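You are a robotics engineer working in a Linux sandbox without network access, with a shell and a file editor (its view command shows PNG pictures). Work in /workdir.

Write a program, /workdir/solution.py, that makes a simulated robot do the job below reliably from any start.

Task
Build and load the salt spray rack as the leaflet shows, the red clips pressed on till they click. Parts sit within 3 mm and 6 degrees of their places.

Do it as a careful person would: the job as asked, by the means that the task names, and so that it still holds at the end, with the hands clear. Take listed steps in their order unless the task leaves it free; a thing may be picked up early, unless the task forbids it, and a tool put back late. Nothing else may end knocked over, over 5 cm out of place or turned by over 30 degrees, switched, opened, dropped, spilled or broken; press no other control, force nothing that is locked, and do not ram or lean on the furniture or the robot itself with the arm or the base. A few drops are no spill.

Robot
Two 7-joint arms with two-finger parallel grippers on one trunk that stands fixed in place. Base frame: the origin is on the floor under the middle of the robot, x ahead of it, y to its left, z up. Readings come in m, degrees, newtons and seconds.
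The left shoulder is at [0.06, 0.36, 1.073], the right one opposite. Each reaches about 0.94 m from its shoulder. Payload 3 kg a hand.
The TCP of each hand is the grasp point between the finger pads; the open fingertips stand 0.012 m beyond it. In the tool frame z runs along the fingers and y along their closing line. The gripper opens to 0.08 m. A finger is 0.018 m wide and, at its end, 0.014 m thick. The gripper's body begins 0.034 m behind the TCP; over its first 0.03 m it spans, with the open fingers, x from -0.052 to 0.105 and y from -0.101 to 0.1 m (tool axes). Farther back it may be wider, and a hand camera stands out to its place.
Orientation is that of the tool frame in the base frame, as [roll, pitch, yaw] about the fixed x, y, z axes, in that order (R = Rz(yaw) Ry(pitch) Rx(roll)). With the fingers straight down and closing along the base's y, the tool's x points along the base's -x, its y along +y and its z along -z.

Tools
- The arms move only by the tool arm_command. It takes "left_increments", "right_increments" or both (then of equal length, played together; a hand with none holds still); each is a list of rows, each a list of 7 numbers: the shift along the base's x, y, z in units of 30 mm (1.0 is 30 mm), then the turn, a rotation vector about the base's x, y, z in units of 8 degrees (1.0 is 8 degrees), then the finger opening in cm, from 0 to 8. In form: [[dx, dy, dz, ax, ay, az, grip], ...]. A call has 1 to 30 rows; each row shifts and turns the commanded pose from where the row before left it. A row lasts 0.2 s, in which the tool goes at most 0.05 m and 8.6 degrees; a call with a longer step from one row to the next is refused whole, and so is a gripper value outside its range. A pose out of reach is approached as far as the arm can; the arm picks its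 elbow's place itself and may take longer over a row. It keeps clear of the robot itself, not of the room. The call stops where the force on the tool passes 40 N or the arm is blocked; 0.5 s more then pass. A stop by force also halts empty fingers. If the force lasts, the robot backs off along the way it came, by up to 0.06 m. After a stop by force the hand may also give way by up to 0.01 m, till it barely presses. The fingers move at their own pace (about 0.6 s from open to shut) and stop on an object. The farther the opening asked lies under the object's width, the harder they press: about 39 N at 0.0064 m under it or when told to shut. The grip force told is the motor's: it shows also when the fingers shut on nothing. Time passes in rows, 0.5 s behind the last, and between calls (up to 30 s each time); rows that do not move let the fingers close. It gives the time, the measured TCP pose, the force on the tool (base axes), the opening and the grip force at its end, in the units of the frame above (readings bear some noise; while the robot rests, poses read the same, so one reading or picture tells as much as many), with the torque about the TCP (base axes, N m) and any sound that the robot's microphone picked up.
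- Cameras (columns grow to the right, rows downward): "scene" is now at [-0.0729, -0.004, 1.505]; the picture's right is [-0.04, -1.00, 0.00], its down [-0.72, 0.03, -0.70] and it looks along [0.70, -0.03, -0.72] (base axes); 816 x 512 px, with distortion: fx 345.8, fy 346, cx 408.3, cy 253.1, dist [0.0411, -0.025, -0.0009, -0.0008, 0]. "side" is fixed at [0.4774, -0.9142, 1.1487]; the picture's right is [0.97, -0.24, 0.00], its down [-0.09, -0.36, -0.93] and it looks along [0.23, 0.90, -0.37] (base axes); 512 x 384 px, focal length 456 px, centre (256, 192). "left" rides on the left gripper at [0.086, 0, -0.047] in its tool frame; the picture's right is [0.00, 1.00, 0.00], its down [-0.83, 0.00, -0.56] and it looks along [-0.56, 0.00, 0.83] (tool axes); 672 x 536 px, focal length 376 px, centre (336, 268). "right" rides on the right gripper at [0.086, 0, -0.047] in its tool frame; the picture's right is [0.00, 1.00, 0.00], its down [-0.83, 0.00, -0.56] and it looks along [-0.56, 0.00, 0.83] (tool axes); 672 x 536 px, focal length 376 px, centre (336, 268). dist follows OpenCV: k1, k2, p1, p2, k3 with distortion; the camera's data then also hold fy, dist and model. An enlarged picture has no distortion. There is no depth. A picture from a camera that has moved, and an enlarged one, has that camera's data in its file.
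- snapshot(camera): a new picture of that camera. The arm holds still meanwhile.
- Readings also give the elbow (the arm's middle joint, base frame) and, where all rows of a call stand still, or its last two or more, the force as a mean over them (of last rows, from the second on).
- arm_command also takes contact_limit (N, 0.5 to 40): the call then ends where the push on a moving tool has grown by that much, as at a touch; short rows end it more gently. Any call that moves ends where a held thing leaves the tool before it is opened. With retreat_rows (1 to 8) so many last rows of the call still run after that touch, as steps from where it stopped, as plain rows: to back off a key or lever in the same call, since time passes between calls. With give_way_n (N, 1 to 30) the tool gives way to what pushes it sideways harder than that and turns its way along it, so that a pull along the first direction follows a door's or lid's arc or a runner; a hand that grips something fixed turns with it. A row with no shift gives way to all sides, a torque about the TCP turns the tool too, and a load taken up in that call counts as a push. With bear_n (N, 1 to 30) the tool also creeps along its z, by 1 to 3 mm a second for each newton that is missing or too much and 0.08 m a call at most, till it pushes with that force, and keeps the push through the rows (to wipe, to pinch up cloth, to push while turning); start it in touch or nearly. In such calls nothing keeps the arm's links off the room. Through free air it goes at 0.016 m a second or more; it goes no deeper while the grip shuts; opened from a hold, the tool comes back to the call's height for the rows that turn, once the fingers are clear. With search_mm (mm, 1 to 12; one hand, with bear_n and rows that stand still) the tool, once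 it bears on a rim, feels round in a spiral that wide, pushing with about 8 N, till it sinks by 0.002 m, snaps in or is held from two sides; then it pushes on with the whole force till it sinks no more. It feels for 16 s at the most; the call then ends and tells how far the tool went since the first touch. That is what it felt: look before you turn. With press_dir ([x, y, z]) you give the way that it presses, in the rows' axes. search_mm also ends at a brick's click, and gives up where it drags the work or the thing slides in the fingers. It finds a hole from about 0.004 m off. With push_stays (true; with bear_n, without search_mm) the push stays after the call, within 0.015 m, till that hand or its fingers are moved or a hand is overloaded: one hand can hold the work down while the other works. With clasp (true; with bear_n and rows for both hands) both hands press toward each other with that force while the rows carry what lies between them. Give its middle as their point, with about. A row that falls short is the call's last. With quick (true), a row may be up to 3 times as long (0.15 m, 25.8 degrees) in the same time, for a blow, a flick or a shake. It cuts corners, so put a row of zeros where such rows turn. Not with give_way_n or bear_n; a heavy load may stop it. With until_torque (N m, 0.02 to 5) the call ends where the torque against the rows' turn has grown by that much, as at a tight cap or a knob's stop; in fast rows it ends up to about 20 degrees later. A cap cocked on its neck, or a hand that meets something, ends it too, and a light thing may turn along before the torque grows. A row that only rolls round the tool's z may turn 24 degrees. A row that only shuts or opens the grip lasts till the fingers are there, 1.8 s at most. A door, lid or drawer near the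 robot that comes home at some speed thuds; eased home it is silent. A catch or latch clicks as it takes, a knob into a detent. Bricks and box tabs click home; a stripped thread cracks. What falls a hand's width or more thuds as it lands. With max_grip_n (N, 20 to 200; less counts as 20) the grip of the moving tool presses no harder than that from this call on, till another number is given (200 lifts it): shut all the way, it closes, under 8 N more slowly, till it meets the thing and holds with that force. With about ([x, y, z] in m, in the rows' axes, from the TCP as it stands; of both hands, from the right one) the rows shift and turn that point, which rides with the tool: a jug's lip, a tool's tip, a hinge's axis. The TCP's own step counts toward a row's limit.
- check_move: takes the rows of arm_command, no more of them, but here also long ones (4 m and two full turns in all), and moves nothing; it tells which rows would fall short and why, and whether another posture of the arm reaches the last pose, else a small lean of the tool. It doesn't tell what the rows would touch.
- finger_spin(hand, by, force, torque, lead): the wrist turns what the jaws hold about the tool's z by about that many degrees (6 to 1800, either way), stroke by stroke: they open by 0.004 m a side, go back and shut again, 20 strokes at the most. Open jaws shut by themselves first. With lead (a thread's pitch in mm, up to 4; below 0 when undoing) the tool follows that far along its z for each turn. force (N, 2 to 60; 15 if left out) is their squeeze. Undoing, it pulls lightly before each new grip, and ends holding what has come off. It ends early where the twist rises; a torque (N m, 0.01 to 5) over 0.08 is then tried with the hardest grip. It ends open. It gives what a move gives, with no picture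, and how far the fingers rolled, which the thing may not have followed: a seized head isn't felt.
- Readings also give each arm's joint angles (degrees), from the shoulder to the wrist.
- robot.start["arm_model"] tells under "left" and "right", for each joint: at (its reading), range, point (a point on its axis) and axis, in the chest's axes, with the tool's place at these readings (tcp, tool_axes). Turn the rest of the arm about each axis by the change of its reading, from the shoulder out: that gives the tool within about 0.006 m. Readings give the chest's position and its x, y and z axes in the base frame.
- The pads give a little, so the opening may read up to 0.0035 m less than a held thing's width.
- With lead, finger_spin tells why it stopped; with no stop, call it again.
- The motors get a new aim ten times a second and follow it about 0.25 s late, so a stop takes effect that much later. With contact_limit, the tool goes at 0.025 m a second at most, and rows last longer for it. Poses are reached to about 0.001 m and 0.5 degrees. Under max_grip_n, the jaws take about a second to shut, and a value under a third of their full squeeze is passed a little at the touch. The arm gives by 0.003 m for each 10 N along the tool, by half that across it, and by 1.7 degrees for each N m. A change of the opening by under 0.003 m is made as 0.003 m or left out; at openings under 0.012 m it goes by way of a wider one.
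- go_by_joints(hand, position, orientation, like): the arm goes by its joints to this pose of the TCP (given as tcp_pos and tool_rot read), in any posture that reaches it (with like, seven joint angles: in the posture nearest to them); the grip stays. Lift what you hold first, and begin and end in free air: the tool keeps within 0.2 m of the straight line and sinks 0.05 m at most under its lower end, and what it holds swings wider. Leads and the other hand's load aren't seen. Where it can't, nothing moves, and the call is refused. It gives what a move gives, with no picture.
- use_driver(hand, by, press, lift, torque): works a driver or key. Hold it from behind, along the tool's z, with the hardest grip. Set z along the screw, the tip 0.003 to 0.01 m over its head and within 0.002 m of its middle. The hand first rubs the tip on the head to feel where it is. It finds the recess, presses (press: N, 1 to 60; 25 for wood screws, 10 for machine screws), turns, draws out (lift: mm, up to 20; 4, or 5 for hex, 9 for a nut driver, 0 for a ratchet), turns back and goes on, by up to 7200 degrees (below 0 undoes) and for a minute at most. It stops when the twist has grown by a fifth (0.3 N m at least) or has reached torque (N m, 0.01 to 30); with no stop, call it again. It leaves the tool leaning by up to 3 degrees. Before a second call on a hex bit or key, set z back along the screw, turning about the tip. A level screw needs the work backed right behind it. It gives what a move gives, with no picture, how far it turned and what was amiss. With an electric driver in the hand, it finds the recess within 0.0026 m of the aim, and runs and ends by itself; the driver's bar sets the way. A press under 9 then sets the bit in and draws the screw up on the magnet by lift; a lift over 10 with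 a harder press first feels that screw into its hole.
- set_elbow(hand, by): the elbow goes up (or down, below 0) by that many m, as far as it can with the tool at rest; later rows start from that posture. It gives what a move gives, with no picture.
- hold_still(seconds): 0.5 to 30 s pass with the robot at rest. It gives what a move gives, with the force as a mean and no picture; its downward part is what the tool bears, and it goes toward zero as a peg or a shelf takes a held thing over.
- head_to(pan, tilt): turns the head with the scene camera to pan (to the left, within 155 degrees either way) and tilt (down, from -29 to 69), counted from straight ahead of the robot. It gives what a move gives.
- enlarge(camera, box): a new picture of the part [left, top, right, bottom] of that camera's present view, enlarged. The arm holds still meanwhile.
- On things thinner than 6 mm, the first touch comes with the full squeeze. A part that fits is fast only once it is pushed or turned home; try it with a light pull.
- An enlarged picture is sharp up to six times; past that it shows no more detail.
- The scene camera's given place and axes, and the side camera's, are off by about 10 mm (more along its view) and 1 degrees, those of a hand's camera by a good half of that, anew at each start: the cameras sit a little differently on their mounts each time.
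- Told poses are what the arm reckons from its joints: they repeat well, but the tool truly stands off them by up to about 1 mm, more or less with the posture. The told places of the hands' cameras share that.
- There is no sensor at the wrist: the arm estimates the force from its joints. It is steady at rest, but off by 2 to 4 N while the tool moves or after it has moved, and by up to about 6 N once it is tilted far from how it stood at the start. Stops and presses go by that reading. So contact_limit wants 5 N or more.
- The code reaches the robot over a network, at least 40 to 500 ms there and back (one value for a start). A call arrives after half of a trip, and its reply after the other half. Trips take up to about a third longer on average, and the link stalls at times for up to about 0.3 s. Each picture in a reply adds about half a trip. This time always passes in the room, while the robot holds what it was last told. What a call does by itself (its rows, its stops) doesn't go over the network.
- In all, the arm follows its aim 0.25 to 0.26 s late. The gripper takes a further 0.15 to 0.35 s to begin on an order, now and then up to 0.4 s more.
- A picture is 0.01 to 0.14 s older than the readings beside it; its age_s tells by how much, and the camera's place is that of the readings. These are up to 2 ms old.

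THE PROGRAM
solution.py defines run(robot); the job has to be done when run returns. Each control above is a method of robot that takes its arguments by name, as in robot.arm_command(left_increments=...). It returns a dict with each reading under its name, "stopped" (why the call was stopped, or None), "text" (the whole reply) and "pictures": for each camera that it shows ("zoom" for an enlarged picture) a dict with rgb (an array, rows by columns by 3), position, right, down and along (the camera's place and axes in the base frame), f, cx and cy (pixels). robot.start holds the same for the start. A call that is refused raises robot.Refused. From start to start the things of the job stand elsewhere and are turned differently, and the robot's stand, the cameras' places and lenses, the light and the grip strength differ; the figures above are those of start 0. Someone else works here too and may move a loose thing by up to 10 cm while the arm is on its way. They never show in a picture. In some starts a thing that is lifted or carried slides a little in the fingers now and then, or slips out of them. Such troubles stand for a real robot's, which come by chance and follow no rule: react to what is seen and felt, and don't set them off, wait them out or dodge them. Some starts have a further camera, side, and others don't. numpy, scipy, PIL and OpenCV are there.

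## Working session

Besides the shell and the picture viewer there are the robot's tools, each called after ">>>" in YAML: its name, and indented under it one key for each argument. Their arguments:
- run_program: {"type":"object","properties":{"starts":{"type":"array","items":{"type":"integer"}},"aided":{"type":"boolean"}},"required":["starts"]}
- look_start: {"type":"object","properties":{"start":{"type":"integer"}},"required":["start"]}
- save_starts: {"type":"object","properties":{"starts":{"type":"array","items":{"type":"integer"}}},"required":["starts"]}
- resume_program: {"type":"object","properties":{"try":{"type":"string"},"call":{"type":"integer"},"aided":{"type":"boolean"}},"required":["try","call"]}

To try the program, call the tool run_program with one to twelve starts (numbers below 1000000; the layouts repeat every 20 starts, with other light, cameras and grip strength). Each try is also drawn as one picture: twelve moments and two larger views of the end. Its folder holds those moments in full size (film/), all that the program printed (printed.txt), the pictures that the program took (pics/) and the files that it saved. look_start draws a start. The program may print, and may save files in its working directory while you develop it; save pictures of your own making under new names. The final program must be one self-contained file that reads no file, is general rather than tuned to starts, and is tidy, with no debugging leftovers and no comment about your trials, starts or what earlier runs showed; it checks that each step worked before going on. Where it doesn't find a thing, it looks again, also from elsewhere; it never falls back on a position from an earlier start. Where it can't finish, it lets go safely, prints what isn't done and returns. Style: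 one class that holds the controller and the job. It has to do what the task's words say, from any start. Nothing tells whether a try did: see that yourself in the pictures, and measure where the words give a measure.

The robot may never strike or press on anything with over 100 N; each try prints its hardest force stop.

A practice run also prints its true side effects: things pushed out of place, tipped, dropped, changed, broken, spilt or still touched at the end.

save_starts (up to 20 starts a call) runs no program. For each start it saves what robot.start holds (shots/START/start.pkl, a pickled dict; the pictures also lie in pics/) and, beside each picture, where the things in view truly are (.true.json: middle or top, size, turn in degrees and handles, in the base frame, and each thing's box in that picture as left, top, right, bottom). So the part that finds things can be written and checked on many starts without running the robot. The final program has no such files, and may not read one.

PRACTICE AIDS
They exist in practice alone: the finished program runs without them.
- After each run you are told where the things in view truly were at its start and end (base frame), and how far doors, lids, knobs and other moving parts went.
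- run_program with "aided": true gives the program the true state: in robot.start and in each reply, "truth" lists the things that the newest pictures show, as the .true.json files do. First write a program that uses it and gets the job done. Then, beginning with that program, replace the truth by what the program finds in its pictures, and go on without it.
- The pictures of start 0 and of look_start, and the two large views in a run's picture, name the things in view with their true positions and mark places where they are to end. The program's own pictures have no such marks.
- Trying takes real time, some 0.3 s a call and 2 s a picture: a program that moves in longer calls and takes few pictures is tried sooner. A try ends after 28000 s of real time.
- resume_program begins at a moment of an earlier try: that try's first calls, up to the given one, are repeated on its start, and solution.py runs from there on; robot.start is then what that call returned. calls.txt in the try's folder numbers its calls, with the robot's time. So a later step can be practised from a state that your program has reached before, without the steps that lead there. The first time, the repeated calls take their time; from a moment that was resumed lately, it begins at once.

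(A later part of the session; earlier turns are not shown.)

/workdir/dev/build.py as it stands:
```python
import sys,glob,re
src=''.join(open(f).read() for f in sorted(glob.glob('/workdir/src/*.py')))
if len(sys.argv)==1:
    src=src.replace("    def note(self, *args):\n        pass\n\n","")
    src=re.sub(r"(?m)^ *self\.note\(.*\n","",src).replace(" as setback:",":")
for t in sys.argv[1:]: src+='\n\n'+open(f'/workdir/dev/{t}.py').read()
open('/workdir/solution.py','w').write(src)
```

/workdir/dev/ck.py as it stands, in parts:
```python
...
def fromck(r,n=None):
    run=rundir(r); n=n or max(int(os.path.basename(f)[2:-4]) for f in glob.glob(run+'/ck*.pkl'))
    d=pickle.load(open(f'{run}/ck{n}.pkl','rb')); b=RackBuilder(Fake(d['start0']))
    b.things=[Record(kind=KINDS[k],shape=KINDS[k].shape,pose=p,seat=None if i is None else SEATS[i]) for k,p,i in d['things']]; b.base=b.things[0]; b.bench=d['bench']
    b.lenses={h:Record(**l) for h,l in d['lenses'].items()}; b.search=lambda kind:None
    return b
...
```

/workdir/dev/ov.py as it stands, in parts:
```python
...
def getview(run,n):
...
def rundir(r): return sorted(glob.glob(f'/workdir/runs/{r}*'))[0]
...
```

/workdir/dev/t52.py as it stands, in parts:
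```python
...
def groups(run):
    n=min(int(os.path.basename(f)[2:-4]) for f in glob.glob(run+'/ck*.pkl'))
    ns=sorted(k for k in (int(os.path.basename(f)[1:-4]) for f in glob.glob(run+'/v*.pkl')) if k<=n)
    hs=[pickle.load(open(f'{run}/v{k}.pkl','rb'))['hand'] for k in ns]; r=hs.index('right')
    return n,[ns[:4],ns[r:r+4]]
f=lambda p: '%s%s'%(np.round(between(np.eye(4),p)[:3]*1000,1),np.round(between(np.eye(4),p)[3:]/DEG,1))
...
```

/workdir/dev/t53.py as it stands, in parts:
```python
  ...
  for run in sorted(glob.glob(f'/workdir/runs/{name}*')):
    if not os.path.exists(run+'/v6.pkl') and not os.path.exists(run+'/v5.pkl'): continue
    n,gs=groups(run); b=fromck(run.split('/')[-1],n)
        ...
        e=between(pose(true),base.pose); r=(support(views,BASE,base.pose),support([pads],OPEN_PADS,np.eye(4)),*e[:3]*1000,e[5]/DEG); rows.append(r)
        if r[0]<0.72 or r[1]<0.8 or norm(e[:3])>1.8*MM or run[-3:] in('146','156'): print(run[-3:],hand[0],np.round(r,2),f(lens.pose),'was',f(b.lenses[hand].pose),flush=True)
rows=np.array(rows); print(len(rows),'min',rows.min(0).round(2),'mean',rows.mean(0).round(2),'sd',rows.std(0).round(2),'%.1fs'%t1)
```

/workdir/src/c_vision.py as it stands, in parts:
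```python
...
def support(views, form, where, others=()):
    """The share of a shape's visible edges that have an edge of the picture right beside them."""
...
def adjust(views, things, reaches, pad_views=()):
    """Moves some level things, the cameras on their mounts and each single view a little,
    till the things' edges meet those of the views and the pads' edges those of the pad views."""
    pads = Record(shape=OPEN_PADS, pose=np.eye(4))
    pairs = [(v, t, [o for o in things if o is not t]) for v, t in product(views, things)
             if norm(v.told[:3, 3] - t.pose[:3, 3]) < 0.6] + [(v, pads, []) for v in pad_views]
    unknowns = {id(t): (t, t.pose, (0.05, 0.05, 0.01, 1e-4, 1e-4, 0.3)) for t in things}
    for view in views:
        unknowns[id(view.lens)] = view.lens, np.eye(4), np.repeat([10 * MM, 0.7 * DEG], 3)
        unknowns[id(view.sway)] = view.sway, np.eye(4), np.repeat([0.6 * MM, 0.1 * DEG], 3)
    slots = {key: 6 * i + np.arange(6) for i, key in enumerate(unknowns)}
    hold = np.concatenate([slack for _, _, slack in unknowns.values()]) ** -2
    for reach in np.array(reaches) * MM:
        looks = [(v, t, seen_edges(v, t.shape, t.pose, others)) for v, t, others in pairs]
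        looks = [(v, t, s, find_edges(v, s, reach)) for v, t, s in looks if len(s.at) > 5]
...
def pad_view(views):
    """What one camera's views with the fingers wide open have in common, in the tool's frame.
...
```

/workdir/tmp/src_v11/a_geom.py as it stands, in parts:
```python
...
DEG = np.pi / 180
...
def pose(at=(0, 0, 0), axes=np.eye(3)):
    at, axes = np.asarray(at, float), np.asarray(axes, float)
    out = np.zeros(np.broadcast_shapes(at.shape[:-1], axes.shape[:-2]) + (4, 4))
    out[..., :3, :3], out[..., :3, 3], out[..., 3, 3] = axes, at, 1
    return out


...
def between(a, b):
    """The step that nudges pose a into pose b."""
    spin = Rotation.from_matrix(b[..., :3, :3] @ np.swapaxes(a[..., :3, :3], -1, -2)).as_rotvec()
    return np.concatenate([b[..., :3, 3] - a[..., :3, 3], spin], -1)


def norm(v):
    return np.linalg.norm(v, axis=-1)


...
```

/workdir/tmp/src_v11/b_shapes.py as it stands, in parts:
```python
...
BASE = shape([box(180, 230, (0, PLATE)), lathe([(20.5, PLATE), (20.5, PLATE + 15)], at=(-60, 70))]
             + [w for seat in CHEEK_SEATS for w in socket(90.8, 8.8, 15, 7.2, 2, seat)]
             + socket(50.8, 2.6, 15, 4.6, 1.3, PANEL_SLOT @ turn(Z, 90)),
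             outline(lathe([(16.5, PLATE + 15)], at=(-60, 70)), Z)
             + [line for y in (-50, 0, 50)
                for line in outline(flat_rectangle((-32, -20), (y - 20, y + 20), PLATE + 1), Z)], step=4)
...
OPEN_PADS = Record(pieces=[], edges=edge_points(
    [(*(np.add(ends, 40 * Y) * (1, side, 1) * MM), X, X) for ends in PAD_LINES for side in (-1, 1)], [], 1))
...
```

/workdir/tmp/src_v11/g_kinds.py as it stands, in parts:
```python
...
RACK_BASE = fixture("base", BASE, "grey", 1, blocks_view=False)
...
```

```bash
cd /workdir; pkill -f t53.py; sed -i 's/(t, t.pose, (0.05, 0.05, 0.01, 1e-4, 1e-4, 0.3))/(t, t.pose, (0.05, 0.05, 0.7 * MM, 1e-4, 1e-4, 0.3))/' src/c_vision.py; python dev/build.py tail_dev; cd dev; export OMP_NUM_THREADS=1; sed -i "s/if not os.path.exists(run+'\/v6.pkl') and not os.path.exists(run+'\/v5.pkl'): continue/if not glob.glob(run+'\/v?.pkl'): continue/; s/norm(e\[:3\])>1.8\*MM/norm(e[:3])>2.2*MM/; s/in('146','156')/in('146','156','149')/" t53.py; (timeout 560 python t53.py 036 031 029 025 > ../tmp/b0.txt 2>&1 &); timeout 560 python t53.py 037 028 024 023 022 > ../tmp/b1.txt 2>&1; while pgrep -f t53.py >/dev/null; do sleep 2; done; cat ../tmp/b0.txt ../tmp/b1.txt
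```

```text
133 l [ 0.71  0.85 -0.58  1.25 -1.01  0.01] [ 1.3  2.5 -0.1][-0.  -0.2 -0.2] was [ 1.2  2.4 -0. ][-0.1 -0.2 -0.3]
131 r [ 0.78  0.79  0.11  1.25 -0.63  0.1 ] [-6.9 -4.  11.9][ 0.1 -0.1  0.1] was [-6.8 -4.1 11.9][ 0.  -0.2  0.1]
46 min [ 0.71  0.79 -0.98 -1.53 -1.21 -0.07] mean [ 0.77  0.84  0.27  0.07 -0.48  0.03] sd [0.02 0.01 0.51 0.76 0.28 0.07] 1.7s
141 r [ 0.79  0.85  1.65  1.37 -0.55  0.04] [-1.8 -0.6  8.5][-0.4 -0.   0.5] was [-1.9 -0.8  8.6][-0.5  0.   0.4]
146 l [ 0.79  0.79  0.26 -0.8  -0.45  0.05] [ 0.7 -9.   4.4][ 0.5 -0.3 -0.5] was [ 1.  -7.5  2.3][ 0.6 -0.4 -0.3]
146 r [ 0.74  0.85 -0.98  0.41 -0.45 -0.01] [3.2 7.2 1.7][-0.1  0.4  0.5] was [3.2 7.1 1.7][-0.1  0.4  0.5]
149 l [ 0.73  0.85  0.9  -0.21 -3.7   0.03] [  2.9   1.1 -14.8][ 1.  -0.4 -0. ] was [  2.9   0.5 -15. ][ 0.8 -0.4 -0. ]
149 r [ 0.78  0.85 -1.28  1.59 -0.58  0.05] [-0.7 -0.3  7.9][ 0.2 -0.3 -0.2] was [-0.5 -0.2  8. ][ 0.2 -0.4 -0.1]
156 l [ 0.76  0.82 -0.07 -0.69 -0.71  0.11] [-7.2  1.7 15.9][-0.6  0.  -0.2] was [-4.8 -0.6 13.1][-0.9 -0.2 -0.2]
156 r [ 0.74  0.85 -1.02  1.11 -0.47  0.07] [ -6.7   3.1 -14.2][ 0.3 -0.   0.4] was [ -6.8   2.9 -14.2][ 0.2 -0.   0.4]
158 r [ 0.77  0.85  0.37  0.18 -2.37  0.02] [  4.    3.9 -14.6][-0.  -0.3 -0.1] was [  4.    3.6 -14.6][-0.2 -0.4 -0.1]
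t85 l [ 0.71  0.85  0.94 -0.68  0.19  0.05] [ -4.6   3.6 -11.1][ 0.2 -0.1  0.4] was [ -4.4   3.5 -11.1][ 0.2 -0.2  0.5]
t85 r [ 0.76  0.8  -0.19 -0.26 -0.37 -0.08] [ -0.3 -11.2   2.4][-0.1 -0.2 -0.4] was [ -0.3 -11.3   2.4][-0.2 -0.3 -0.3]
t89 r [ 0.74  0.82  0.08 -2.26 -1.15 -0.1 ] [-6.7 -3.3  6.6][0.7 0.2 0.3] was [-6.7 -3.3  6.5][0.8 0.2 0.3]
t94 r [ 0.7   0.83  0.27 -1.92 -0.09  0.02] [ 2.1 -7.2  3.1][-0.3 -0.   0.7] was [ 2.1 -7.3  3.1][-0.4 -0.   0.7]
36 min [ 0.7   0.79 -1.28 -2.26 -3.7  -0.15] mean [ 0.76  0.84  0.28 -0.21 -0.55  0.02] sd [0.02 0.01 0.69 0.89 0.7  0.07] 2.2s
```

```bash
cd /workdir/dev; export OMP_NUM_THREADS=1; cat > t54.py <<'E'
from t52 import *
for name,hand in zip(sys.argv[1::2],sys.argv[2::2]):
    run=rundir(name); n,gs=groups(run); b=fromck(name,n); true=np.round(b.base.pose[:3,3]/0.01)*0.01; true[2]=0.74
    for k in (0.98,0.99,1,1.01,1.02):
        views=[getview(run,i)[0] for i in gs[hand=='r']]; lens=Record(pose=np.eye(4),grey=np.full(3,150.))
        for v in views: v.lens=lens; v.f*=k
        pads=pad_view(views); base=Record(kind=RACK_BASE,shape=BASE,pose=pose(true),seat=None)
        adjust(views,[base],(8,5,3,2,1.3,1),[pads]); e=between(pose(true),base.pose)
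        print(name[-3:],hand,k,round(views[0].f/k,1),'%.3f %.3f'%(support(views,BASE,base.pose),support([pads],OPEN_PADS,np.eye(4))),np.round(e[:3]*1000,1),f(lens.pose),'sway',np.round([norm(v.sway.pose[:3,3])*1000 for v in views],1),np.round([norm(between(np.eye(4),v.sway.pose)[3:])/DEG for v in views],2))
E
python t54.py 037_start149 l 037_start158 r > ../tmp/b0.txt & python t54.py 037_start153 l 036_start151 l; wait; cat ../tmp/b0.txt
```

```text
153 l 0.98 376.1 0.767 0.850 [0.1 0.1 2.3] [-2.5 -0.6 -2.8][-0.1  0.1  0.4] sway [1.2 0.8 1.  1. ] [0.1  0.03 0.06 0.1 ]
153 l 0.99 376.1 0.782 0.850 [ 0.5 -0.   1. ] [-2.5 -0.5 -3.7][-0.   0.1  0.4] sway [0.7 0.4 0.5 0.5] [0.06 0.02 0.03 0.06]
153 l 1 376.1 0.790 0.850 [ 0.9 -0.1 -0.3] [-2.6 -0.5 -4.7][0.  0.1 0.4] sway [0.3 0.1 0.1 0.2] [0.03 0.03 0.02 0.02]
153 l 1.01 376.1 0.780 0.850 [ 1.3 -0.3 -1.6] [-2.6 -0.4 -5.6][0.1 0.2 0.3] sway [0.7 0.3 0.6 0.5] [0.04 0.05 0.05 0.05]
153 l 1.02 376.1 0.762 0.850 [ 1.7 -0.4 -2.9] [-2.7 -0.3 -6.6][0.1 0.2 0.3] sway [1.2 0.7 1.1 0.9] [0.07 0.07 0.08 0.1 ]
151 l 0.98 376.1 0.717 0.850 [0.8 0.2 1.4] [  4.5   3.2 -12.5][0.4 0.2 0.2] sway [1.  0.7 0.6 0.7] [0.09 0.05 0.04 0.09]
151 l 0.99 376.1 0.730 0.850 [1.  0.1 0.3] [  4.4   3.2 -13.5][0.5 0.3 0.2] sway [0.4 0.4 0.2 0.3] [0.03 0.02 0.02 0.04]
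151 l 1 376.1 0.728 0.850 [ 1.2  0.1 -0.9] [  4.3   3.2 -14.5][0.5 0.3 0.1] sway [0.3 0.1 0.4 0.1] [0.04 0.01 0.03 0.02]
151 l 1.01 376.1 0.720 0.850 [ 1.5  0.1 -1.9] [  4.3   3.2 -15.6][0.5 0.3 0.1] sway [0.8 0.4 0.8 0.5] [0.1  0.04 0.06 0.06]
151 l 1.02 376.1 0.696 0.850 [ 1.6  0.1 -3. ] [  4.2   3.3 -16.6][0.5 0.3 0.1] sway [1.3 0.8 1.1 1. ] [0.14 0.06 0.08 0.1 ]
149 l 0.98 376.1 0.746 0.850 [ 0.1 -0.2 -1.1] [  2.9   0.8 -12.6][ 0.8 -0.4 -0. ] sway [0.1 0.4 0.4 0.1] [0.02 0.04 0.02 0.03]
149 l 0.99 376.1 0.743 0.850 [ 0.5 -0.2 -2.4] [  2.9   0.9 -13.7][ 0.9 -0.4 -0. ] sway [0.5 0.6 0.9 0.4] [0.04 0.06 0.05 0.02]
149 l 1 376.1 0.733 0.850 [ 0.9 -0.2 -3.7] [  2.9   1.1 -14.8][ 1.  -0.4 -0. ] sway [0.9 0.9 1.4 0.8] [0.07 0.09 0.07 0.03]
149 l 1.01 376.1 0.679 0.850 [ 1.2  0.9 -4.6] [  2.9   1.1 -15.8][ 1.  -0.4 -0. ] sway [1.1 1.4 0.8 1.3] [0.06 0.12 0.11 0.09]
149 l 1.02 376.1 0.541 0.850 [-1.6  1.6 -1. ] [  3.3  -0.5 -15.9][ 0.1 -0.5  0. ] sway [0.4 0.3 0.4 1. ] [0.07 0.01 0.05 0.1 ]
158 r 0.98 376.1 0.760 0.850 [-0.7 -0.1  0.4] [  4.    3.6 -12.4][-0.2 -0.4 -0.1] sway [0.6 0.1 0.5 0.3] [0.03 0.02 0.01 0.03]
158 r 0.99 376.1 0.760 0.850 [-0.2  0.  -1. ] [  4.    3.7 -13.5][-0.1 -0.4 -0.1] sway [0.3 0.2 0.2 0.2] [0.03 0.02 0.01 0.02]
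158 r 1 376.1 0.768 0.850 [ 0.4  0.2 -2.4] [  4.    3.9 -14.6][-0.  -0.3 -0.1] sway [0.6 0.5 0.5 0.6] [0.04 0.03 0.03 0.02]
158 r 1.01 376.1 0.759 0.850 [ 0.9  0.3 -3.7] [  4.    4.  -15.7][ 0.1 -0.3 -0.1] sway [1.  0.8 0.9 1. ] [0.06 0.04 0.05 0.05]
158 r 1.02 376.1 0.731 0.850 [ 1.4  0.5 -5. ] [  3.9   4.2 -16.8][ 0.2 -0.3 -0.1] sway [1.5 1.  1.3 1.3] [0.08 0.05 0.07 0.07]
```

```bash
cd /workdir; ls; wc -l src/* solution.py; cat tmp/cfg.json; ls dev; ls runs 2>/dev/null | tail -20
```

```text
__pycache__
dev
pics
runs
shots
solution.py
src
start0
tmp
   201 src/a_geom.py
    98 src/b_shapes.py
   187 src/c_vision.py
    64 src/d_arm.py
    64 src/e_relief.py
   149 src/f_search.py
   120 src/g_kinds.py
   318 src/h_plan.py
   924 src/k_robot.py
    10 src/z_run.py
  2239 solution.py
  4374 total
{}
ba.py
bt.py
build.py
ck.py
cr.py
ev.py
ld.py
lg.sh
lib0.py
lint.py
m1.py
m2.py
m3.py
m4.py
m5.py
m6.py
m7.py
m8.py
mont.py
off.py
ov.py
ov2.py
ov3.py
ov4.py
p1.py
p2.py
rs.py
s.sh
sm.py
stage1.py
t1.py
t10.py
t11.py
t12.py
t13.py
t14.py
t15.py
t16.py
t17.py
t18.py
t19.py
t2.py
t20.py
t21.py
t22.py
t23.py
t24.py
t25.py
t26.py
t27.py
t28.py
t29.py
t3.py
t30.py
t31.py
t32.py
t33.py
t34.py
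t35.py
t36.py
t37.py
t38.py
t39.py
t4.py
t40.py
t41.py
t42.py
t43.py
t44.py
t45.py
t46.py
t47.py
t48.py
t49.py
t5.py
t50.py
t51.py
t52.py
t53.py
t54.py
t6.py
t7.py
t8.py
t9.py
tail_dev.py
tail_survey.py
tr.py
util.py
v1.py
v2.py
031_start133
031_start135
032_start130
033_start130
034_start120
035_start120
036_start140
036_start142
036_start143
036_start150
036_start151
036_start152
037_start141
037_start146
037_start148
037_start149
037_start153
037_start154
037_start156
037_start158
```

```bash
cd /workdir; cat src/k_robot.py
```

```text
# ---------------------------------------------------------------------------------------------
# The controller and the job
# ---------------------------------------------------------------------------------------------

BENCH_HEIGHT = 0.74
SURE, LIKELY = 0.62, 0.52
AT_EASE = turn(Z, -60) @ DOWN
ARM_STIFFNESS = 1500
ROW_UNITS = np.repeat([0.03, 8 * DEG], 3)
BAR_SHIFTS = np.array([1.2 * Y, -1.2 * Y, 2.4 * Y, -2.4 * Y, 1.5 * X, -1.5 * X]) * MM


class Setback(Exception):
    """A move did not work out, and may be tried again."""


class Stuck(Exception):
    """The job cannot go on."""


def errors(shift, spin):
    """Expected errors in mm and degrees, as a slack for a fit."""
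    return np.r_[np.multiply(shift, MM), np.multiply(spin, DEG)]


def raised(where, height, axis=Z):
    return pose(axis * height) @ where


def is_in_place(kind, where, meant):
    middle, spin = (kind.shape.low + kind.shape.high) / 2, between(meant, where)[3:]
    spin = np.cross(spin, meant[:3, 2]) if kind.twins is ROUND else spin
    return norm((carry(where, middle) - carry(meant, middle)) / (1, 1, 1.25)) < 3.6 * MM and norm(spin) < 5 * DEG


def is_easy(move):
    return move is not None and move.cost < 45


class RackBuilder:
    def __init__(self, robot):
        self.robot, self.state = robot, robot.start
        chest = pose(self.state["chest position"], np.array(self.state["chest axes"]).T)
        self.arms = {hand: make_arm(self.state["arm_model"][hand], chest) for hand in HANDS}
        self.sizes = {name: np.array(p["rgb"].shape[1::-1]) for name, p in self.state["pictures"].items()}
        self.lenses = {hand: Record(pose=np.eye(4), grey=np.full(3, 150.0), f=self.state["pictures"][hand]["f"])
                       for hand in HANDS}
        self.offsets = {hand: np.zeros(6) for hand in HANDS}
        self.jaws = {hand: WIDE_OPEN for hand in HANDS}
        self.things, self.base, self.bench, self.homes = [], None, BENCH_HEIGHT, {}
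        self.held, self.working, self.sounds = None, None, ""
        self.last_seen, self.mirages, self.snags, self.doubts = {}, [], [], []

    # -- Readings and motion --------------------------------------------------------------------

    def told(self, hand):
        axes = Rotation.from_euler("xyz", self.state[hand + "_tool_rot"], degrees=True).as_matrix()
        return pose(self.state[hand + "_tcp_pos"], axes)

    def tool(self, hand):
        """The tool's pose, in agreement with the last picture of its camera."""
        return nudged(self.told(hand), self.offsets[hand])

    def joints(self, hand):
        return np.array(self.state[hand + "_joint angles"]) * DEG

    def opening(self, hand):
        return self.state[hand + "_opening"]

    def force(self, hand):
        return np.array(self.state[hand + "_wrist_force"])

    def drive(self, hand, tools, openings=None, **options):
        """Takes a hand through some poses, one a row. Tells whether nothing stopped it."""
        openings = [self.jaws[hand]] * len(tools) if openings is None else openings
        for first in range(0, len(tools), 30):
            chunk = np.array(tools[first:first + 30])
            steps = between(np.r_[[self.tool(hand)], chunk[:-1]], chunk) / ROW_UNITS
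            steps /= np.maximum(1, np.maximum(norm(steps[:, :3]) / 1.6, norm(steps[:, 3:]) / 1.05))[:, None]
            rows = np.c_[steps, 100 * np.array(openings[first:first + 30])].round(6).tolist()
            self.state = self.robot.arm_command(**{hand + "_increments": rows}, **options)
            self.sounds += str(self.state.get("heard", ""))
            if self.state["stopped"]:
                return False
        return True

    def line(self, start, goal, step):
        """Poses along a straight line, a step apart at most."""
        way = between(start, goal)
        count = int(max(norm(way[:3]) / step, norm(way[3:]) / (7.5 * DEG))) + 1
        return [nudged(start, way * (i + 1) / count) for i in range(count)]

    def slide(self, hand, goal, step, **options):
        return self.drive(hand, self.line(self.tool(hand), goal, step) + [goal], **options)

    def set_jaws(self, hand, opening, **options):
        self.jaws[hand] = opening
        self.drive(hand, [self.tool(hand)], **options)

    def twist_to(self, hand, tools, joints):
        """The turns about the vertical that get a hand to some poses, the way round that its joints go."""
        change = lean_and_twist(tools)[1] - lean_and_twist(self.tool(hand))[1]
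        passed = forward(self.arms[hand], np.linspace(self.joints(hand), joints, 10).reshape(-1, 7))[0]
        twists = np.unwrap(lean_and_twist(passed)[1].reshape(10, -1), axis=0)
        return change + 2 * np.pi * np.round((twists[-1] - twists[0] - change) / (2 * np.pi))

    def hand_points(self, hand, opening):
        """Points of a hand and of what it holds, in its tool frame."""
        points = np.r_[PALM_POINTS, finger_points(self.opening(hand)), finger_points(opening)]
        if self.held and self.held.hand == hand:
            points = np.r_[points, carry(self.held.pose, sparse(self.held.thing.shape.edges.at, 8 * MM))]
        return points

    def others(self, *some):
        """All known things but some, and but the one that is held."""
        return [t for t in self.things if not any(t is s for s in (*some, self.held and self.held.thing))]

    def room(self, *gone):
        return make_room(self.others(*gone), self.base.pose, self.snags)

    def route(self, hand, goal, opening):
        """Poses that lead from over a hand's place to over a goal: clear of all on the bench, within
        the arm's reach, with the wrist bent, and with a held part well inside the bench's edges."""
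        arm, start, points = self.arms[hand], self.tool(hand), self.hand_points(hand, opening)
        heights = np.maximum(widened(height_map(self.others(), self.bench), 25), self.bench + 0.05)
        (lean, twist), end_lean = lean_and_twist(start), lean_and_twist(goal)[0]
        change, = self.twist_to(hand, goal[None], solve_arm(arm, goal[None])[0])
        shift, swing = goal[:3, 3] - start[:3, 3], end_lean - lean
        count = int(max(norm(shift) / 0.03, (abs(change) + norm(swing)) / (8 * DEG))) + 2
        t, routes = np.linspace(0, 1, count + 1)[:, None], []
        for pull, righting in product((0, 0.03, 0.07, 0.12, 0.2, *(-0.04, -0.08, -0.12) * bool(self.held)),
                                      (0, min(norm(swing), 0.8))):
            at = start[:3, 3] + t * shift
            at += pull * (1 - np.abs(2 * t - 1) ** 3) * unit((arm.points[0] - at) * (1, 1, 0))
            route = tool_pose(at, (lean + t * swing) * (1 - 4 * righting * t * (1 - t)), twist + t[:, 0] * change)
            floor = at[:, 2] + 0.02 - headroom(heights, carry(route, points))
            floor = ndimage.maximum_filter1d(np.maximum(floor, at[:, 2]), 3)
            route[:, 2, 3] = (floor - 0.015 * np.abs(np.subtract.outer(*[np.arange(count + 1)] * 2))).max(1)
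            joints, strain = solve_arm(arm, route[1:-1])
            risk = 0.1 + brink(self.base.pose, at[1:]) if self.held else np.ones(count)
            cost = np.isinf(strain).sum() + 0.02 * (joints[:, 5] < 10 * DEG).sum() + 0.001 * righting
            routes.append((cost + norm(np.diff(at, axis=0)) @ risk, route))
        return min(routes, key=lambda r: r[0])[1]

    def miss(self, hand, goal):
        """How far a hand is from a pose; a turn counts by what it does 0.1 m from the pads."""
        return norm(between(self.tool(hand), goal) * (1, 1, 1, 0.1, 0.1, 0.1))

    def cross(self, hand, goal, opening=None):
        """Takes a hand straight up, across, where its fingers go to an opening, and straight down.
        Tells whether the arm has followed."""
        before, after = self.jaws[hand], self.jaws[hand] if opening is None else opening
        route = self.route(hand, goal, after)
        up = self.line(self.tool(hand), route[0], 0.03)
        across = [p for a, b in zip(route, route[1:]) for p in self.line(a, b, 0.04)]
        across += across[-1:] * max(1, 6 * (after != before) - len(across))
        self.jaws[hand] = after
        free = self.drive(hand, up + across, [before] * len(up) + [after] * len(across))
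        if free and self.miss(hand, route[-1]) < 0.03 and self.miss(hand, goal) > 3 * MM:
            free = self.drive(hand, self.line(self.tool(hand), goal, 0.013) + [goal] * 2)
        if not free:
            raise Setback("the hand was stopped on its way")
        self.note("crossed", self.miss(hand, route[-1]), self.miss(hand, goal))
        return self.miss(hand, goal) < 8 * MM

    def travel(self, hand, goal, opening=None):
        """Takes a hand to a goal, with the other one out of the way. An arm that is wound up, or
        does not get there, starts anew from its easiest posture."""
        if self.working != hand:
            self.withdraw(HANDS[hand == "left"])
        if self.working != hand or (np.abs(self.joints(hand)[[2, 4]]) > np.array([75, 115]) * DEG).any():
            self.unwind(hand)
        for _ in range(2):
            if self.cross(hand, goal, opening):
                return
            self.unwind(hand)
        self.snags.append(goal)
        raise Setback("the arm does not get there")

    def withdraw(self, hand):
        self.working, shoulder = hand, self.arms[hand].points[0]
        rest = pose(shoulder + (0.36, 0.25 * shoulder[1], 0)) @ AT_EASE
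        if not self.cross(hand, rest):
            self.unwind(hand)
            self.cross(hand, rest)

    def unwind(self, hand):
        """Brings an arm forward, high over the bench, in its easiest posture."""
        self.working, ready = hand, pose(self.arms[hand].points[0] + (0.57, 0, -0.06)) @ AT_EASE
        rise = ready[2, 3] - self.tool(hand)[2, 3]
        if rise > 0.02 and not self.slide(hand, raised(self.tool(hand), rise), 0.03):
            raise Setback("the hand was stopped on its way up")
        with suppress(self.robot.Refused):
            self.state = self.robot.go_by_joints(
                hand=hand, position=ready[:3, 3].tolist(),
                orientation=Rotation.from_matrix(ready[:3, :3]).as_euler("xyz", degrees=True).tolist(),
                like=(solve_arm(self.arms[hand], ready[None])[0][0] / DEG).tolist())

    # -- Looking --------------------------------------------------------------------------------

    def look(self, hand, points=None):
        """A view through a hand's camera, enlarged on some points if any are given."""
        lens, size = self.lenses[hand], self.sizes[hand]
        frame = np.r_[0, 0, size]
        if points is not None:
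            whole = Record(camera=self.tool(hand) @ CAMERA @ lens.pose, f=lens.f, centre=size / 2)
            pixels = project(whole, points)[0].clip(0, size)
            half = size / 2 * np.clip(((np.ptp(pixels, axis=0) + 90) / size).max(), 0.35, 1)
            middle = np.clip((pixels.min(0) + pixels.max(0)) / 2, half, size - half)
            frame = np.r_[middle - half, middle + half].round().astype(int)
        view = make_view(self.robot.enlarge(camera=hand, box=frame.tolist())["pictures"]["zoom"], lens)
        self.offsets[hand] = between(self.told(hand), view.told @ inverse(CAMERA))
        view.fingers = [Record(shape=FINGER, pose=self.tool(hand) @ p) for p in finger_poses(self.opening(hand))]
        return view

    def viewpoints(self, hand, aim, distance, count, twist_apart=0):
        """Tool poses that show a point from well spread directions, in a handy order."""
        around, slope, roll = np.array(list(product(range(0, 360, 30), (8, 22, 36), range(0, 360, 30)))).T
        around = around + RANDOM.uniform(0, 30)
        eyes = pose(aim) @ turn(Z, around) @ turn(Y, slope) @ turn(Z, roll) @ pose(Z * distance) @ DOWN
        tools = eyes @ inverse(CAMERA)
        joints, cost = solve_arm(self.arms[hand], tools)
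        twist = self.twist_to(hand, tools, joints) / DEG
        cost = cost + (norm(lean_and_twist(tools)[0]) / (35 * DEG)) ** 2 + np.abs(twist) / 150
        heights = widened(height_map(self.others(), self.bench + 0.06), 25)
        cost[headroom(heights, carry(tools, self.hand_points(hand, WIDE_OPEN))) < 0.02] = np.inf
        chosen = []
        while len(chosen) < count and np.isfinite(cost.min()):
            chosen.append(cost.argmin())
            apart = norm(eyes[:, :3, 2] - eyes[chosen[-1], :3, 2]) / DEG
            cost += 8 * np.exp(-(apart / 28) ** 2) + twist_apart * np.exp(-((twist - twist[chosen[-1]]) / 60) ** 2)
        chosen.sort(key=lambda i: twist[i])
        return tools[chosen[::-1] if chosen and abs(twist[chosen[-1]]) < abs(twist[chosen[0]]) else chosen]

    def look_around(self, hand, aim, distance, count, points=None, twist_apart=0):
        views = []
        for tool in self.viewpoints(hand, aim, distance, count, twist_apart):
            try:
                self.travel(hand, tool, None if self.held else WIDE_OPEN)
            except Setback:
                self.recover()
            views.append(self.look(hand, points))
            if self.held:
                views[-1].fingers.append(Record(shape=self.held.thing.shape, pose=self.tool(hand) @ self.held.pose))
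        return views

    def nearer_hand(self, point):
        return min(HANDS, key=lambda hand: norm(self.arms[hand].points[0] - point) - 0.03 * (hand == self.working))

    # -- Finding things -------------------------------------------------------------------------

    def find_mat(self):
        """Roughly where the green mat lies, from the head's camera."""
        for pan in (None, 0, 40, -40):
            if pan is not None:
                self.state = self.robot.head_to(pan=pan, tilt=45)
            picture = self.robot.enlarge(camera="scene", box=[0, 0, *self.sizes["scene"].tolist()])["pictures"]["zoom"]
            view = make_view(picture, Record(pose=np.eye(4), grey=np.median(picture["rgb"].reshape(-1, 3), 0)))
            pixels = np.argwhere(ndimage.binary_opening(tint(view, "green") > 0.5, iterations=2))[:, ::-1]
            rays = np.c_[(pixels - view.centre) / view.f, np.ones(len(pixels))] @ view.camera[:3, :3].T
            points = view.camera[:3, 3] + rays * (self.bench - view.camera[2, 3]) / rays[:, 2:].clip(max=-0.1)
            if len(points) > 300:
                points = points[norm(points - np.median(points, 0)) < 0.4]
                return np.percentile(points, (1, 99), 0).mean(0)
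        raise Stuck("the mat is not in sight")

    def calibrate(self, hand, aim):
        """Views the base from all round, to learn its pose and how the hand's camera truly sits.
        Returns the base, the views, and the view of the finger pads."""
        lens = self.lenses[hand]
        for _ in range(3):
            views = self.look_around(hand, aim, 0.32, 4, twist_apart=6)
            pads = pad_view(views)
            guess = best_guess([clues(v, "grey", [], 4) for v in views], RACK_BASE, aim, self.bench)
            base = Record(kind=RACK_BASE, shape=BASE, pose=guess, seat=None)
< truncated lines 278-633 >
...in(100 * norm(spots - middle) + 5 * norm(lean_and_twist(tools)[0]))]
                self.travel(hand, raised(tool, 0.025), 0)
                self.stroke(hand, tool, shift)
                self.find_board(board)

    def take(self, move):
        """Grips a part as planned and lifts it."""
        hand, thing, kind = move.hand, move.thing, move.thing.kind
        self.reach_for(move)
        self.set_jaws(hand, 0, max_grip_n=kind.squeeze)
        width, start = kind.grips.widths[move.grip], self.tool(hand)
        if not width - 4.5 * MM < self.opening(hand) < width + 3.5 * MM:
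            self.set_jaws(hand, move.opening)
            self.forget(thing, thing.pose[:3, 3])
            raise Setback(f"the fingers did not close well on the {kind.name}")
        as_it_lay, pinch = inverse(start) @ thing.pose, kind.twins[move.twin] @ kind.grips.tools[move.grip]
        self.held = Record(hand=hand, thing=thing, seat=move.seat, grip=move.grip, width=width,
                           pose=squared(as_it_lay, pinch, 1), share=0, setbacks=0,
                           origin=Record(tool=start, opening=move.opening))
        clear = raised(start, 0.05)
        if not self.drive(hand, self.line(start, raised(start, 0.02), 5 * MM)
                          + self.line(raised(start, 0.02), clear, 0.015) + [clear] * 2):
            raise Setback(f"the {kind.name} did not come up")
        self.measure_held(self.look(hand), *[squared(as_it_lay, pinch, share) for share in (0, 0.5) if move.give])

    def put(self):
        """Puts the held part into its seat, or else down on its way there."""
        held = self.held
        move = plan_putting(self.arms, self.room(), held, self.seat_pose(held.thing.kind, held.seat))
        self.note("put", move)
        if move is None:
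            self.put_back()
            raise Setback(f"the {held.thing.kind.name} could go nowhere in that grip")
        (self.insert if move.seated else self.park)(move)

    def put_back(self):
        """Puts the held part down where it was taken."""
        hand, origin = self.held.hand, self.held.origin
        self.travel(hand, raised(origin.tool, 0.03))
        self.slide(hand, origin.tool, 2.5 * MM, contact_limit=6)
        self.let_go(origin.opening)

    def let_go(self, opening, axis=Z):
        hand, thing = self.held.hand, self.held.thing
        thing.pose, self.held = self.tool(hand) @ self.held.pose, None
        self.draw_off(hand, thing, opening, axis)

    def park(self, move):
        """Puts the held part down on the bench."""
        held, hand = self.held, self.held.hand
        where = move.tool @ held.pose
        self.travel(hand, raised(move.tool, 0.02))
        if self.measure_held(self.look(hand)):
            raise Setback(f"the {held.thing.kind.name} slid in the fingers")
        goal = where @ inverse(held.pose)
        self.slide(hand, goal, 2.5 * MM, contact_limit=6)
        if self.tool(hand)[2, 3] > goal[2, 3] + (6 if held.setbacks < 3 else 25) * MM or self.has_lost_hold():
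            raise Setback(f"the {held.thing.kind.name} did not get down to the bench")
        self.let_go(move.opening)
        held.thing.pose = move.goal

    def insert(self, move):
        """Puts the held part into its seat, and checks it there."""
        held, hand, thing, kind = self.held, self.held.hand, self.held.thing, self.held.thing.kind
        relation, axis = inverse(move.goal) @ move.tool @ held.pose, move.goal[:3, 2]
        depth = kind.depth - move.lift
        self.travel(hand, raised(move.tool, depth + 0.012, axis))
        view = self.look(hand)
        if self.measure_held(view) or not is_held_well(held):
            raise Setback(f"the {kind.name} slid in the fingers")
        self.measure_seat(view, held.seat)
        goal = self.seat_pose(kind, held.seat) @ relation @ inverse(held.pose)
        self.slide(hand, raised(goal, depth + 4 * MM, axis), 2 * MM)
        self.sounds, unloaded = "", self.force(hand)
        if self.work_in(goal, axis, depth) > 4.5 * MM and not self.clicked() or self.has_lost_hold():
            self.slide(hand, raised(self.tool(hand), depth + 0.01, axis), 5 * MM)
            raise Setback(f"the {kind.name} did not go in")
        if kind is CLIPS:
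            self.press(hand)
        self.relax(hand, axis, unloaded)
        self.let_go(move.opening, axis)
        if is_held_by_shank(held):
            self.square_head(hand, thing, held.seat)
        if kind is CLIPS and not self.clicked():
            self.press_with_tips(hand, thing)
        view = self.look(hand)
        self.measure_rack([view])
        if kind is CLIPS and self.clicked():
            thing.seat, thing.pose = held.seat, self.base.pose @ held.seat
        else:
            self.verify(thing, held.seat, [view])
            if kind is CLIPS and thing.seat is not None:
                self.doubts.append("a clip is in place, but no click was heard")

    def sink(self, goal, axis):
        """Lowers the held part along an axis to a goal's level, going along with what guides it
        aside. Returns by how much it stays short."""
        hand, before = self.held.hand, np.inf
        for _ in range(5):
            arrived = self.slide(hand, goal, 2.5 * MM, contact_limit=10)
            short = between(goal, self.tool(hand))[:3] @ axis
            self.note("inserted", short, between(self.tool(hand), goal))
            if arrived or not 1.5 * MM < short < before - 0.7 * MM or self.has_lost_hold():
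                break
            goal, before = pose(self.tool(hand)[:3, 3] - short * axis, goal[:3, :3]), short
        return short

    def work_in(self, goal, axis, depth):
        """Gets the held part down into its seat, feeling for the mouth if it lands on the rim.
        Returns by how much it stays short."""
        hand, short = self.held.hand, self.sink(goal, axis)
        if self.held.thing.kind is BARS:
            for shift in BAR_SHIFTS @ self.base.pose[:3, :3].T:
                if short > 4.5 * MM and not self.has_lost_hold():
                    above = raised(goal, short + 3 * MM)
                    self.drive(hand, [raised(self.tool(hand), 3 * MM)] * 2 + [pose(shift) @ above] * 3)
                    short = self.sink(pose(shift) @ goal, axis)
        elif short > max(depth - 3 * MM, 4.5 * MM) and not self.has_lost_hold():
            self.drive(hand, [self.tool(hand)] * 2, bear_n=9, search_mm=6 if self.held.setbacks else 4,
                       press_dir=(-axis).tolist())
            short = between(goal, self.tool(hand))[:3] @ axis
            self.note("inserted", short, between(self.tool(hand), goal))
        return short

    def square_head(self, hand, bolt, seat):
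        """Turns the head of a bolt in its hole square to the rack, by closing the fingers on it."""
        bolt.pose, kind = self.seat_pose(bolt.kind, seat), bolt.kind
        options = rate(self.arms[hand], self.room(bolt), kind, kind.grips, kind.gives[:1], bolt.pose[None], 5 * MM)
        if move := cheapest(options, np.where(kind.grips.widths[options.grip] < HEAD_WIDTH * MM, np.inf, 0)):
            self.travel(hand, raised(move.tool, 0.03), move.opening)
            shows = self.measure_seated(bolt, seat, [self.look(hand)])
            if shows and self.slide(hand, move.tool, 4 * MM, contact_limit=7):
                self.set_jaws(hand, 0, max_grip_n=GENTLE_GRIP)
            self.draw_off(hand, bolt, move.opening)

    def relax(self, hand, axis, unloaded):
        """Takes back what a hand still pushes along an axis."""
        push = (self.force(hand) - unloaded) @ axis
        if push > 4:
            self.slide(hand, raised(self.tool(hand), (push - 2) / ARM_STIFFNESS, axis), 4 * MM)

    def clicked(self):
        return "snap" in self.sounds or "click" in self.sounds

    def press(self, hand):
        """Presses straight down, harder each time, till there is a click."""
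        for step, limit in ((2 * MM, dict(contact_limit=30)), (2 * MM, {}), (6 * MM, {})):
            if not self.clicked():
                self.slide(hand, raised(self.tool(hand), -0.04), step, **limit)

    def press_with_tips(self, hand, clip):
        """Presses on the middle of a clip with the shut fingers."""
        self.set_jaws(hand, 0)
        start, tips = self.tool(hand), carry(self.tool(hand), finger_points(0))
        tip = tips[tips[:, 2] < tips[:, 2].min() + MM].mean(0)
        self.slide(hand, pose(carry(clip.pose, (CLIP.high[2] + 3 * MM) * Z) - tip) @ start, 5 * MM)
        self.press(hand)
        self.slide(hand, raised(start, 0.02), 0.01)

    def recover(self):
        """Notes where the working hand has failed, lifts it, and gives up a part that it has lost."""
        spot = self.tool(self.working)
        self.snags.append(spot)
        self.slide(self.working, raised(spot, 0.03), 0.01)
        if self.held and self.has_lost_hold():
            thing, self.held = self.held.thing, None
            self.forget(thing, spot[:3, 3])
        elif self.held:
            self.held.setbacks += 1

    # -- The job --------------------------------------------------------------------------------

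    def open_seats(self, step):
        return [(kind, seat) for kind, seat in step if not any(t.seat is seat for t in self.things)]

    def plan(self, thing, seat, gone=()):
        """The way to take a part for a seat, or just to put it aside, were some things gone; or None."""
        move = plan_taking(self.arms, self.room(thing, *gone), thing, self.seat_pose(thing.kind, seat))
        return move and Record(seat=seat, act=self.take, **vars(move))

    def plan_easing(self, thing, seat):
        """For a part that is hard to take: a move that puts a neighbour aside or drags the part
        to a better place; or None."""
        points = carry(thing.pose, thing.shape.edges.at)
        apart = [(gaps(points, [t], 0.12).min(), t) for t in self.loose() if t is not thing]
        neighbours = [t for gap, t in sorted(apart, key=lambda a: a[0]) if gap < 0.12]
        if neighbours and is_easy(self.plan(thing, seat, neighbours)):
            culprits = [t for t in neighbours if is_easy(self.plan(thing, seat, [t]))]
            for neighbour in culprits or neighbours[:2]:
                if is_easy(move := self.plan(neighbour, None)):
                    return move
        move = plan_dragging(self.arms, self.room(thing), thing)
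        return move and Record(act=self.drag, **vars(move))

    def handiest(self, wishes):
        """The best move toward one of some wishes, each a part and its seat; or None."""
        best = None
        for thing, seat in wishes:
            if best and best.cost < 2 * REGRIP_COST and best.seat is not seat:
                break
            best = min(filter(None, (best, self.plan(thing, seat))), key=lambda move: move.cost, default=None)
        if is_easy(best):
            return best
        for thing, seat in [(best.thing, best.seat)] if best else {id(wish[0]): wish for wish in wishes[::-1]}.values():
            move = self.plan_easing(thing, seat)
            if move and (not best or move.act != self.drag or self.is_worth_dragging(move)):
                return move
        return best

    def is_worth_dragging(self, move):
        thing = move.thing
        return thing.kind.twins is not ROUND and move.cost + 5 < taking_cost(self.arms, self.room(thing), thing)

    def is_on_base(self, thing):
        points = carry(inverse(self.base.pose) @ thing.pose, thing.shape.edges.at)
        return (np.abs(points[:, :2]) < BASE.high[:2]).all(1).any()

    def is_clear(self, kind, seat, thing):
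        """Whether no loose part but one lies in or over a seat."""
        points = carry(self.base.pose @ seat, kind.shape.skin) + np.array([0, kind.depth + 0.01])[:, None, None] * Z
        return gaps(points, [t for t in self.loose() if t is not thing], 0.01).min() > 2 * MM

    def choose(self, seats):
        """Plans the next move: for a part that lies on the base, else for the handiest for some seats."""
        for kind in PARTS * 2:
            lacking = any(kind is k for k, _ in seats) and not self.loose(kind)
            if self.missing(kind) and (lacking or kind.name in self.last_seen):
                self.search(kind)
        wishes = [(t, seat) for kind, seat in seats for t in self.loose(kind) if self.is_clear(kind, seat, t)]
        for thing in filter(self.is_on_base, self.loose()):
            own = sorted((wish for wish in wishes if wish[0] is thing),
                         key=lambda wish: norm((self.base.pose @ wish[1] - thing.pose)[:3, 3]))
            if move := self.handiest(own or [(thing, None)]):
                return move
        if move := self.handiest(wishes):
            return move
        raise Stuck(f"no {seats[0][0].name} can be found and taken")

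    def do_step(self, step):
        """Fills the seats of one of the leaflet's steps."""
        self.snags = []
        for _ in range(4 * len(step) + 14):
            if not self.open_seats(step):
                return
            try:
                if not self.held:
                    move = self.choose(self.open_seats(step))
                    self.note("take", move)
                    move.act(move)
                if self.held:
                    self.put()
            except (Setback, self.robot.Refused) as setback:
                self.note("setback", setback)
                self.recover()
        if self.open_seats(step):
            raise Stuck(f"a {self.open_seats(step)[0][0].name} does not go into its place")

    def inspect(self):
        """Looks the loaded rack over. Tells whether all its load is still in place."""
        middle = carry(self.base.pose, 0.05 * Z)
        views = self.look_around(self.nearer_hand(middle), middle, 0.3, 3)
        self.measure_rack(views)
        for thing in self.seated():
            if not any(thing.kind is kind for kind in FRAME_PARTS):
                self.verify(thing, thing.seat, views)
        return not any(map(self.open_seats, STEPS))

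    def build(self):
        self.survey()
        for _ in range(3):
            for step in STEPS:
                self.do_step(step)
            for board in self.boards():
                self.put_right(board)
            if self.inspect():
                return
        raise Stuck("the parts do not stay in their places")

    def finish(self):
        """Puts down what is still held, and takes the hands away."""
        with suppress(Setback, self.robot.Refused):
            if self.held:
                self.put_back()
        for hand in sorted(HANDS, key=lambda hand: hand != self.working):
            with suppress(Setback, self.robot.Refused):
                self.withdraw(hand)

    def report(self):
        undone = [kind.name for step in STEPS for kind, _ in self.open_seats(step)]
        print("Not in place: " + ", ".join(undone) if undone else "All parts are in place.")
        for doubt in self.doubts:
            print("Trouble:", doubt)
```

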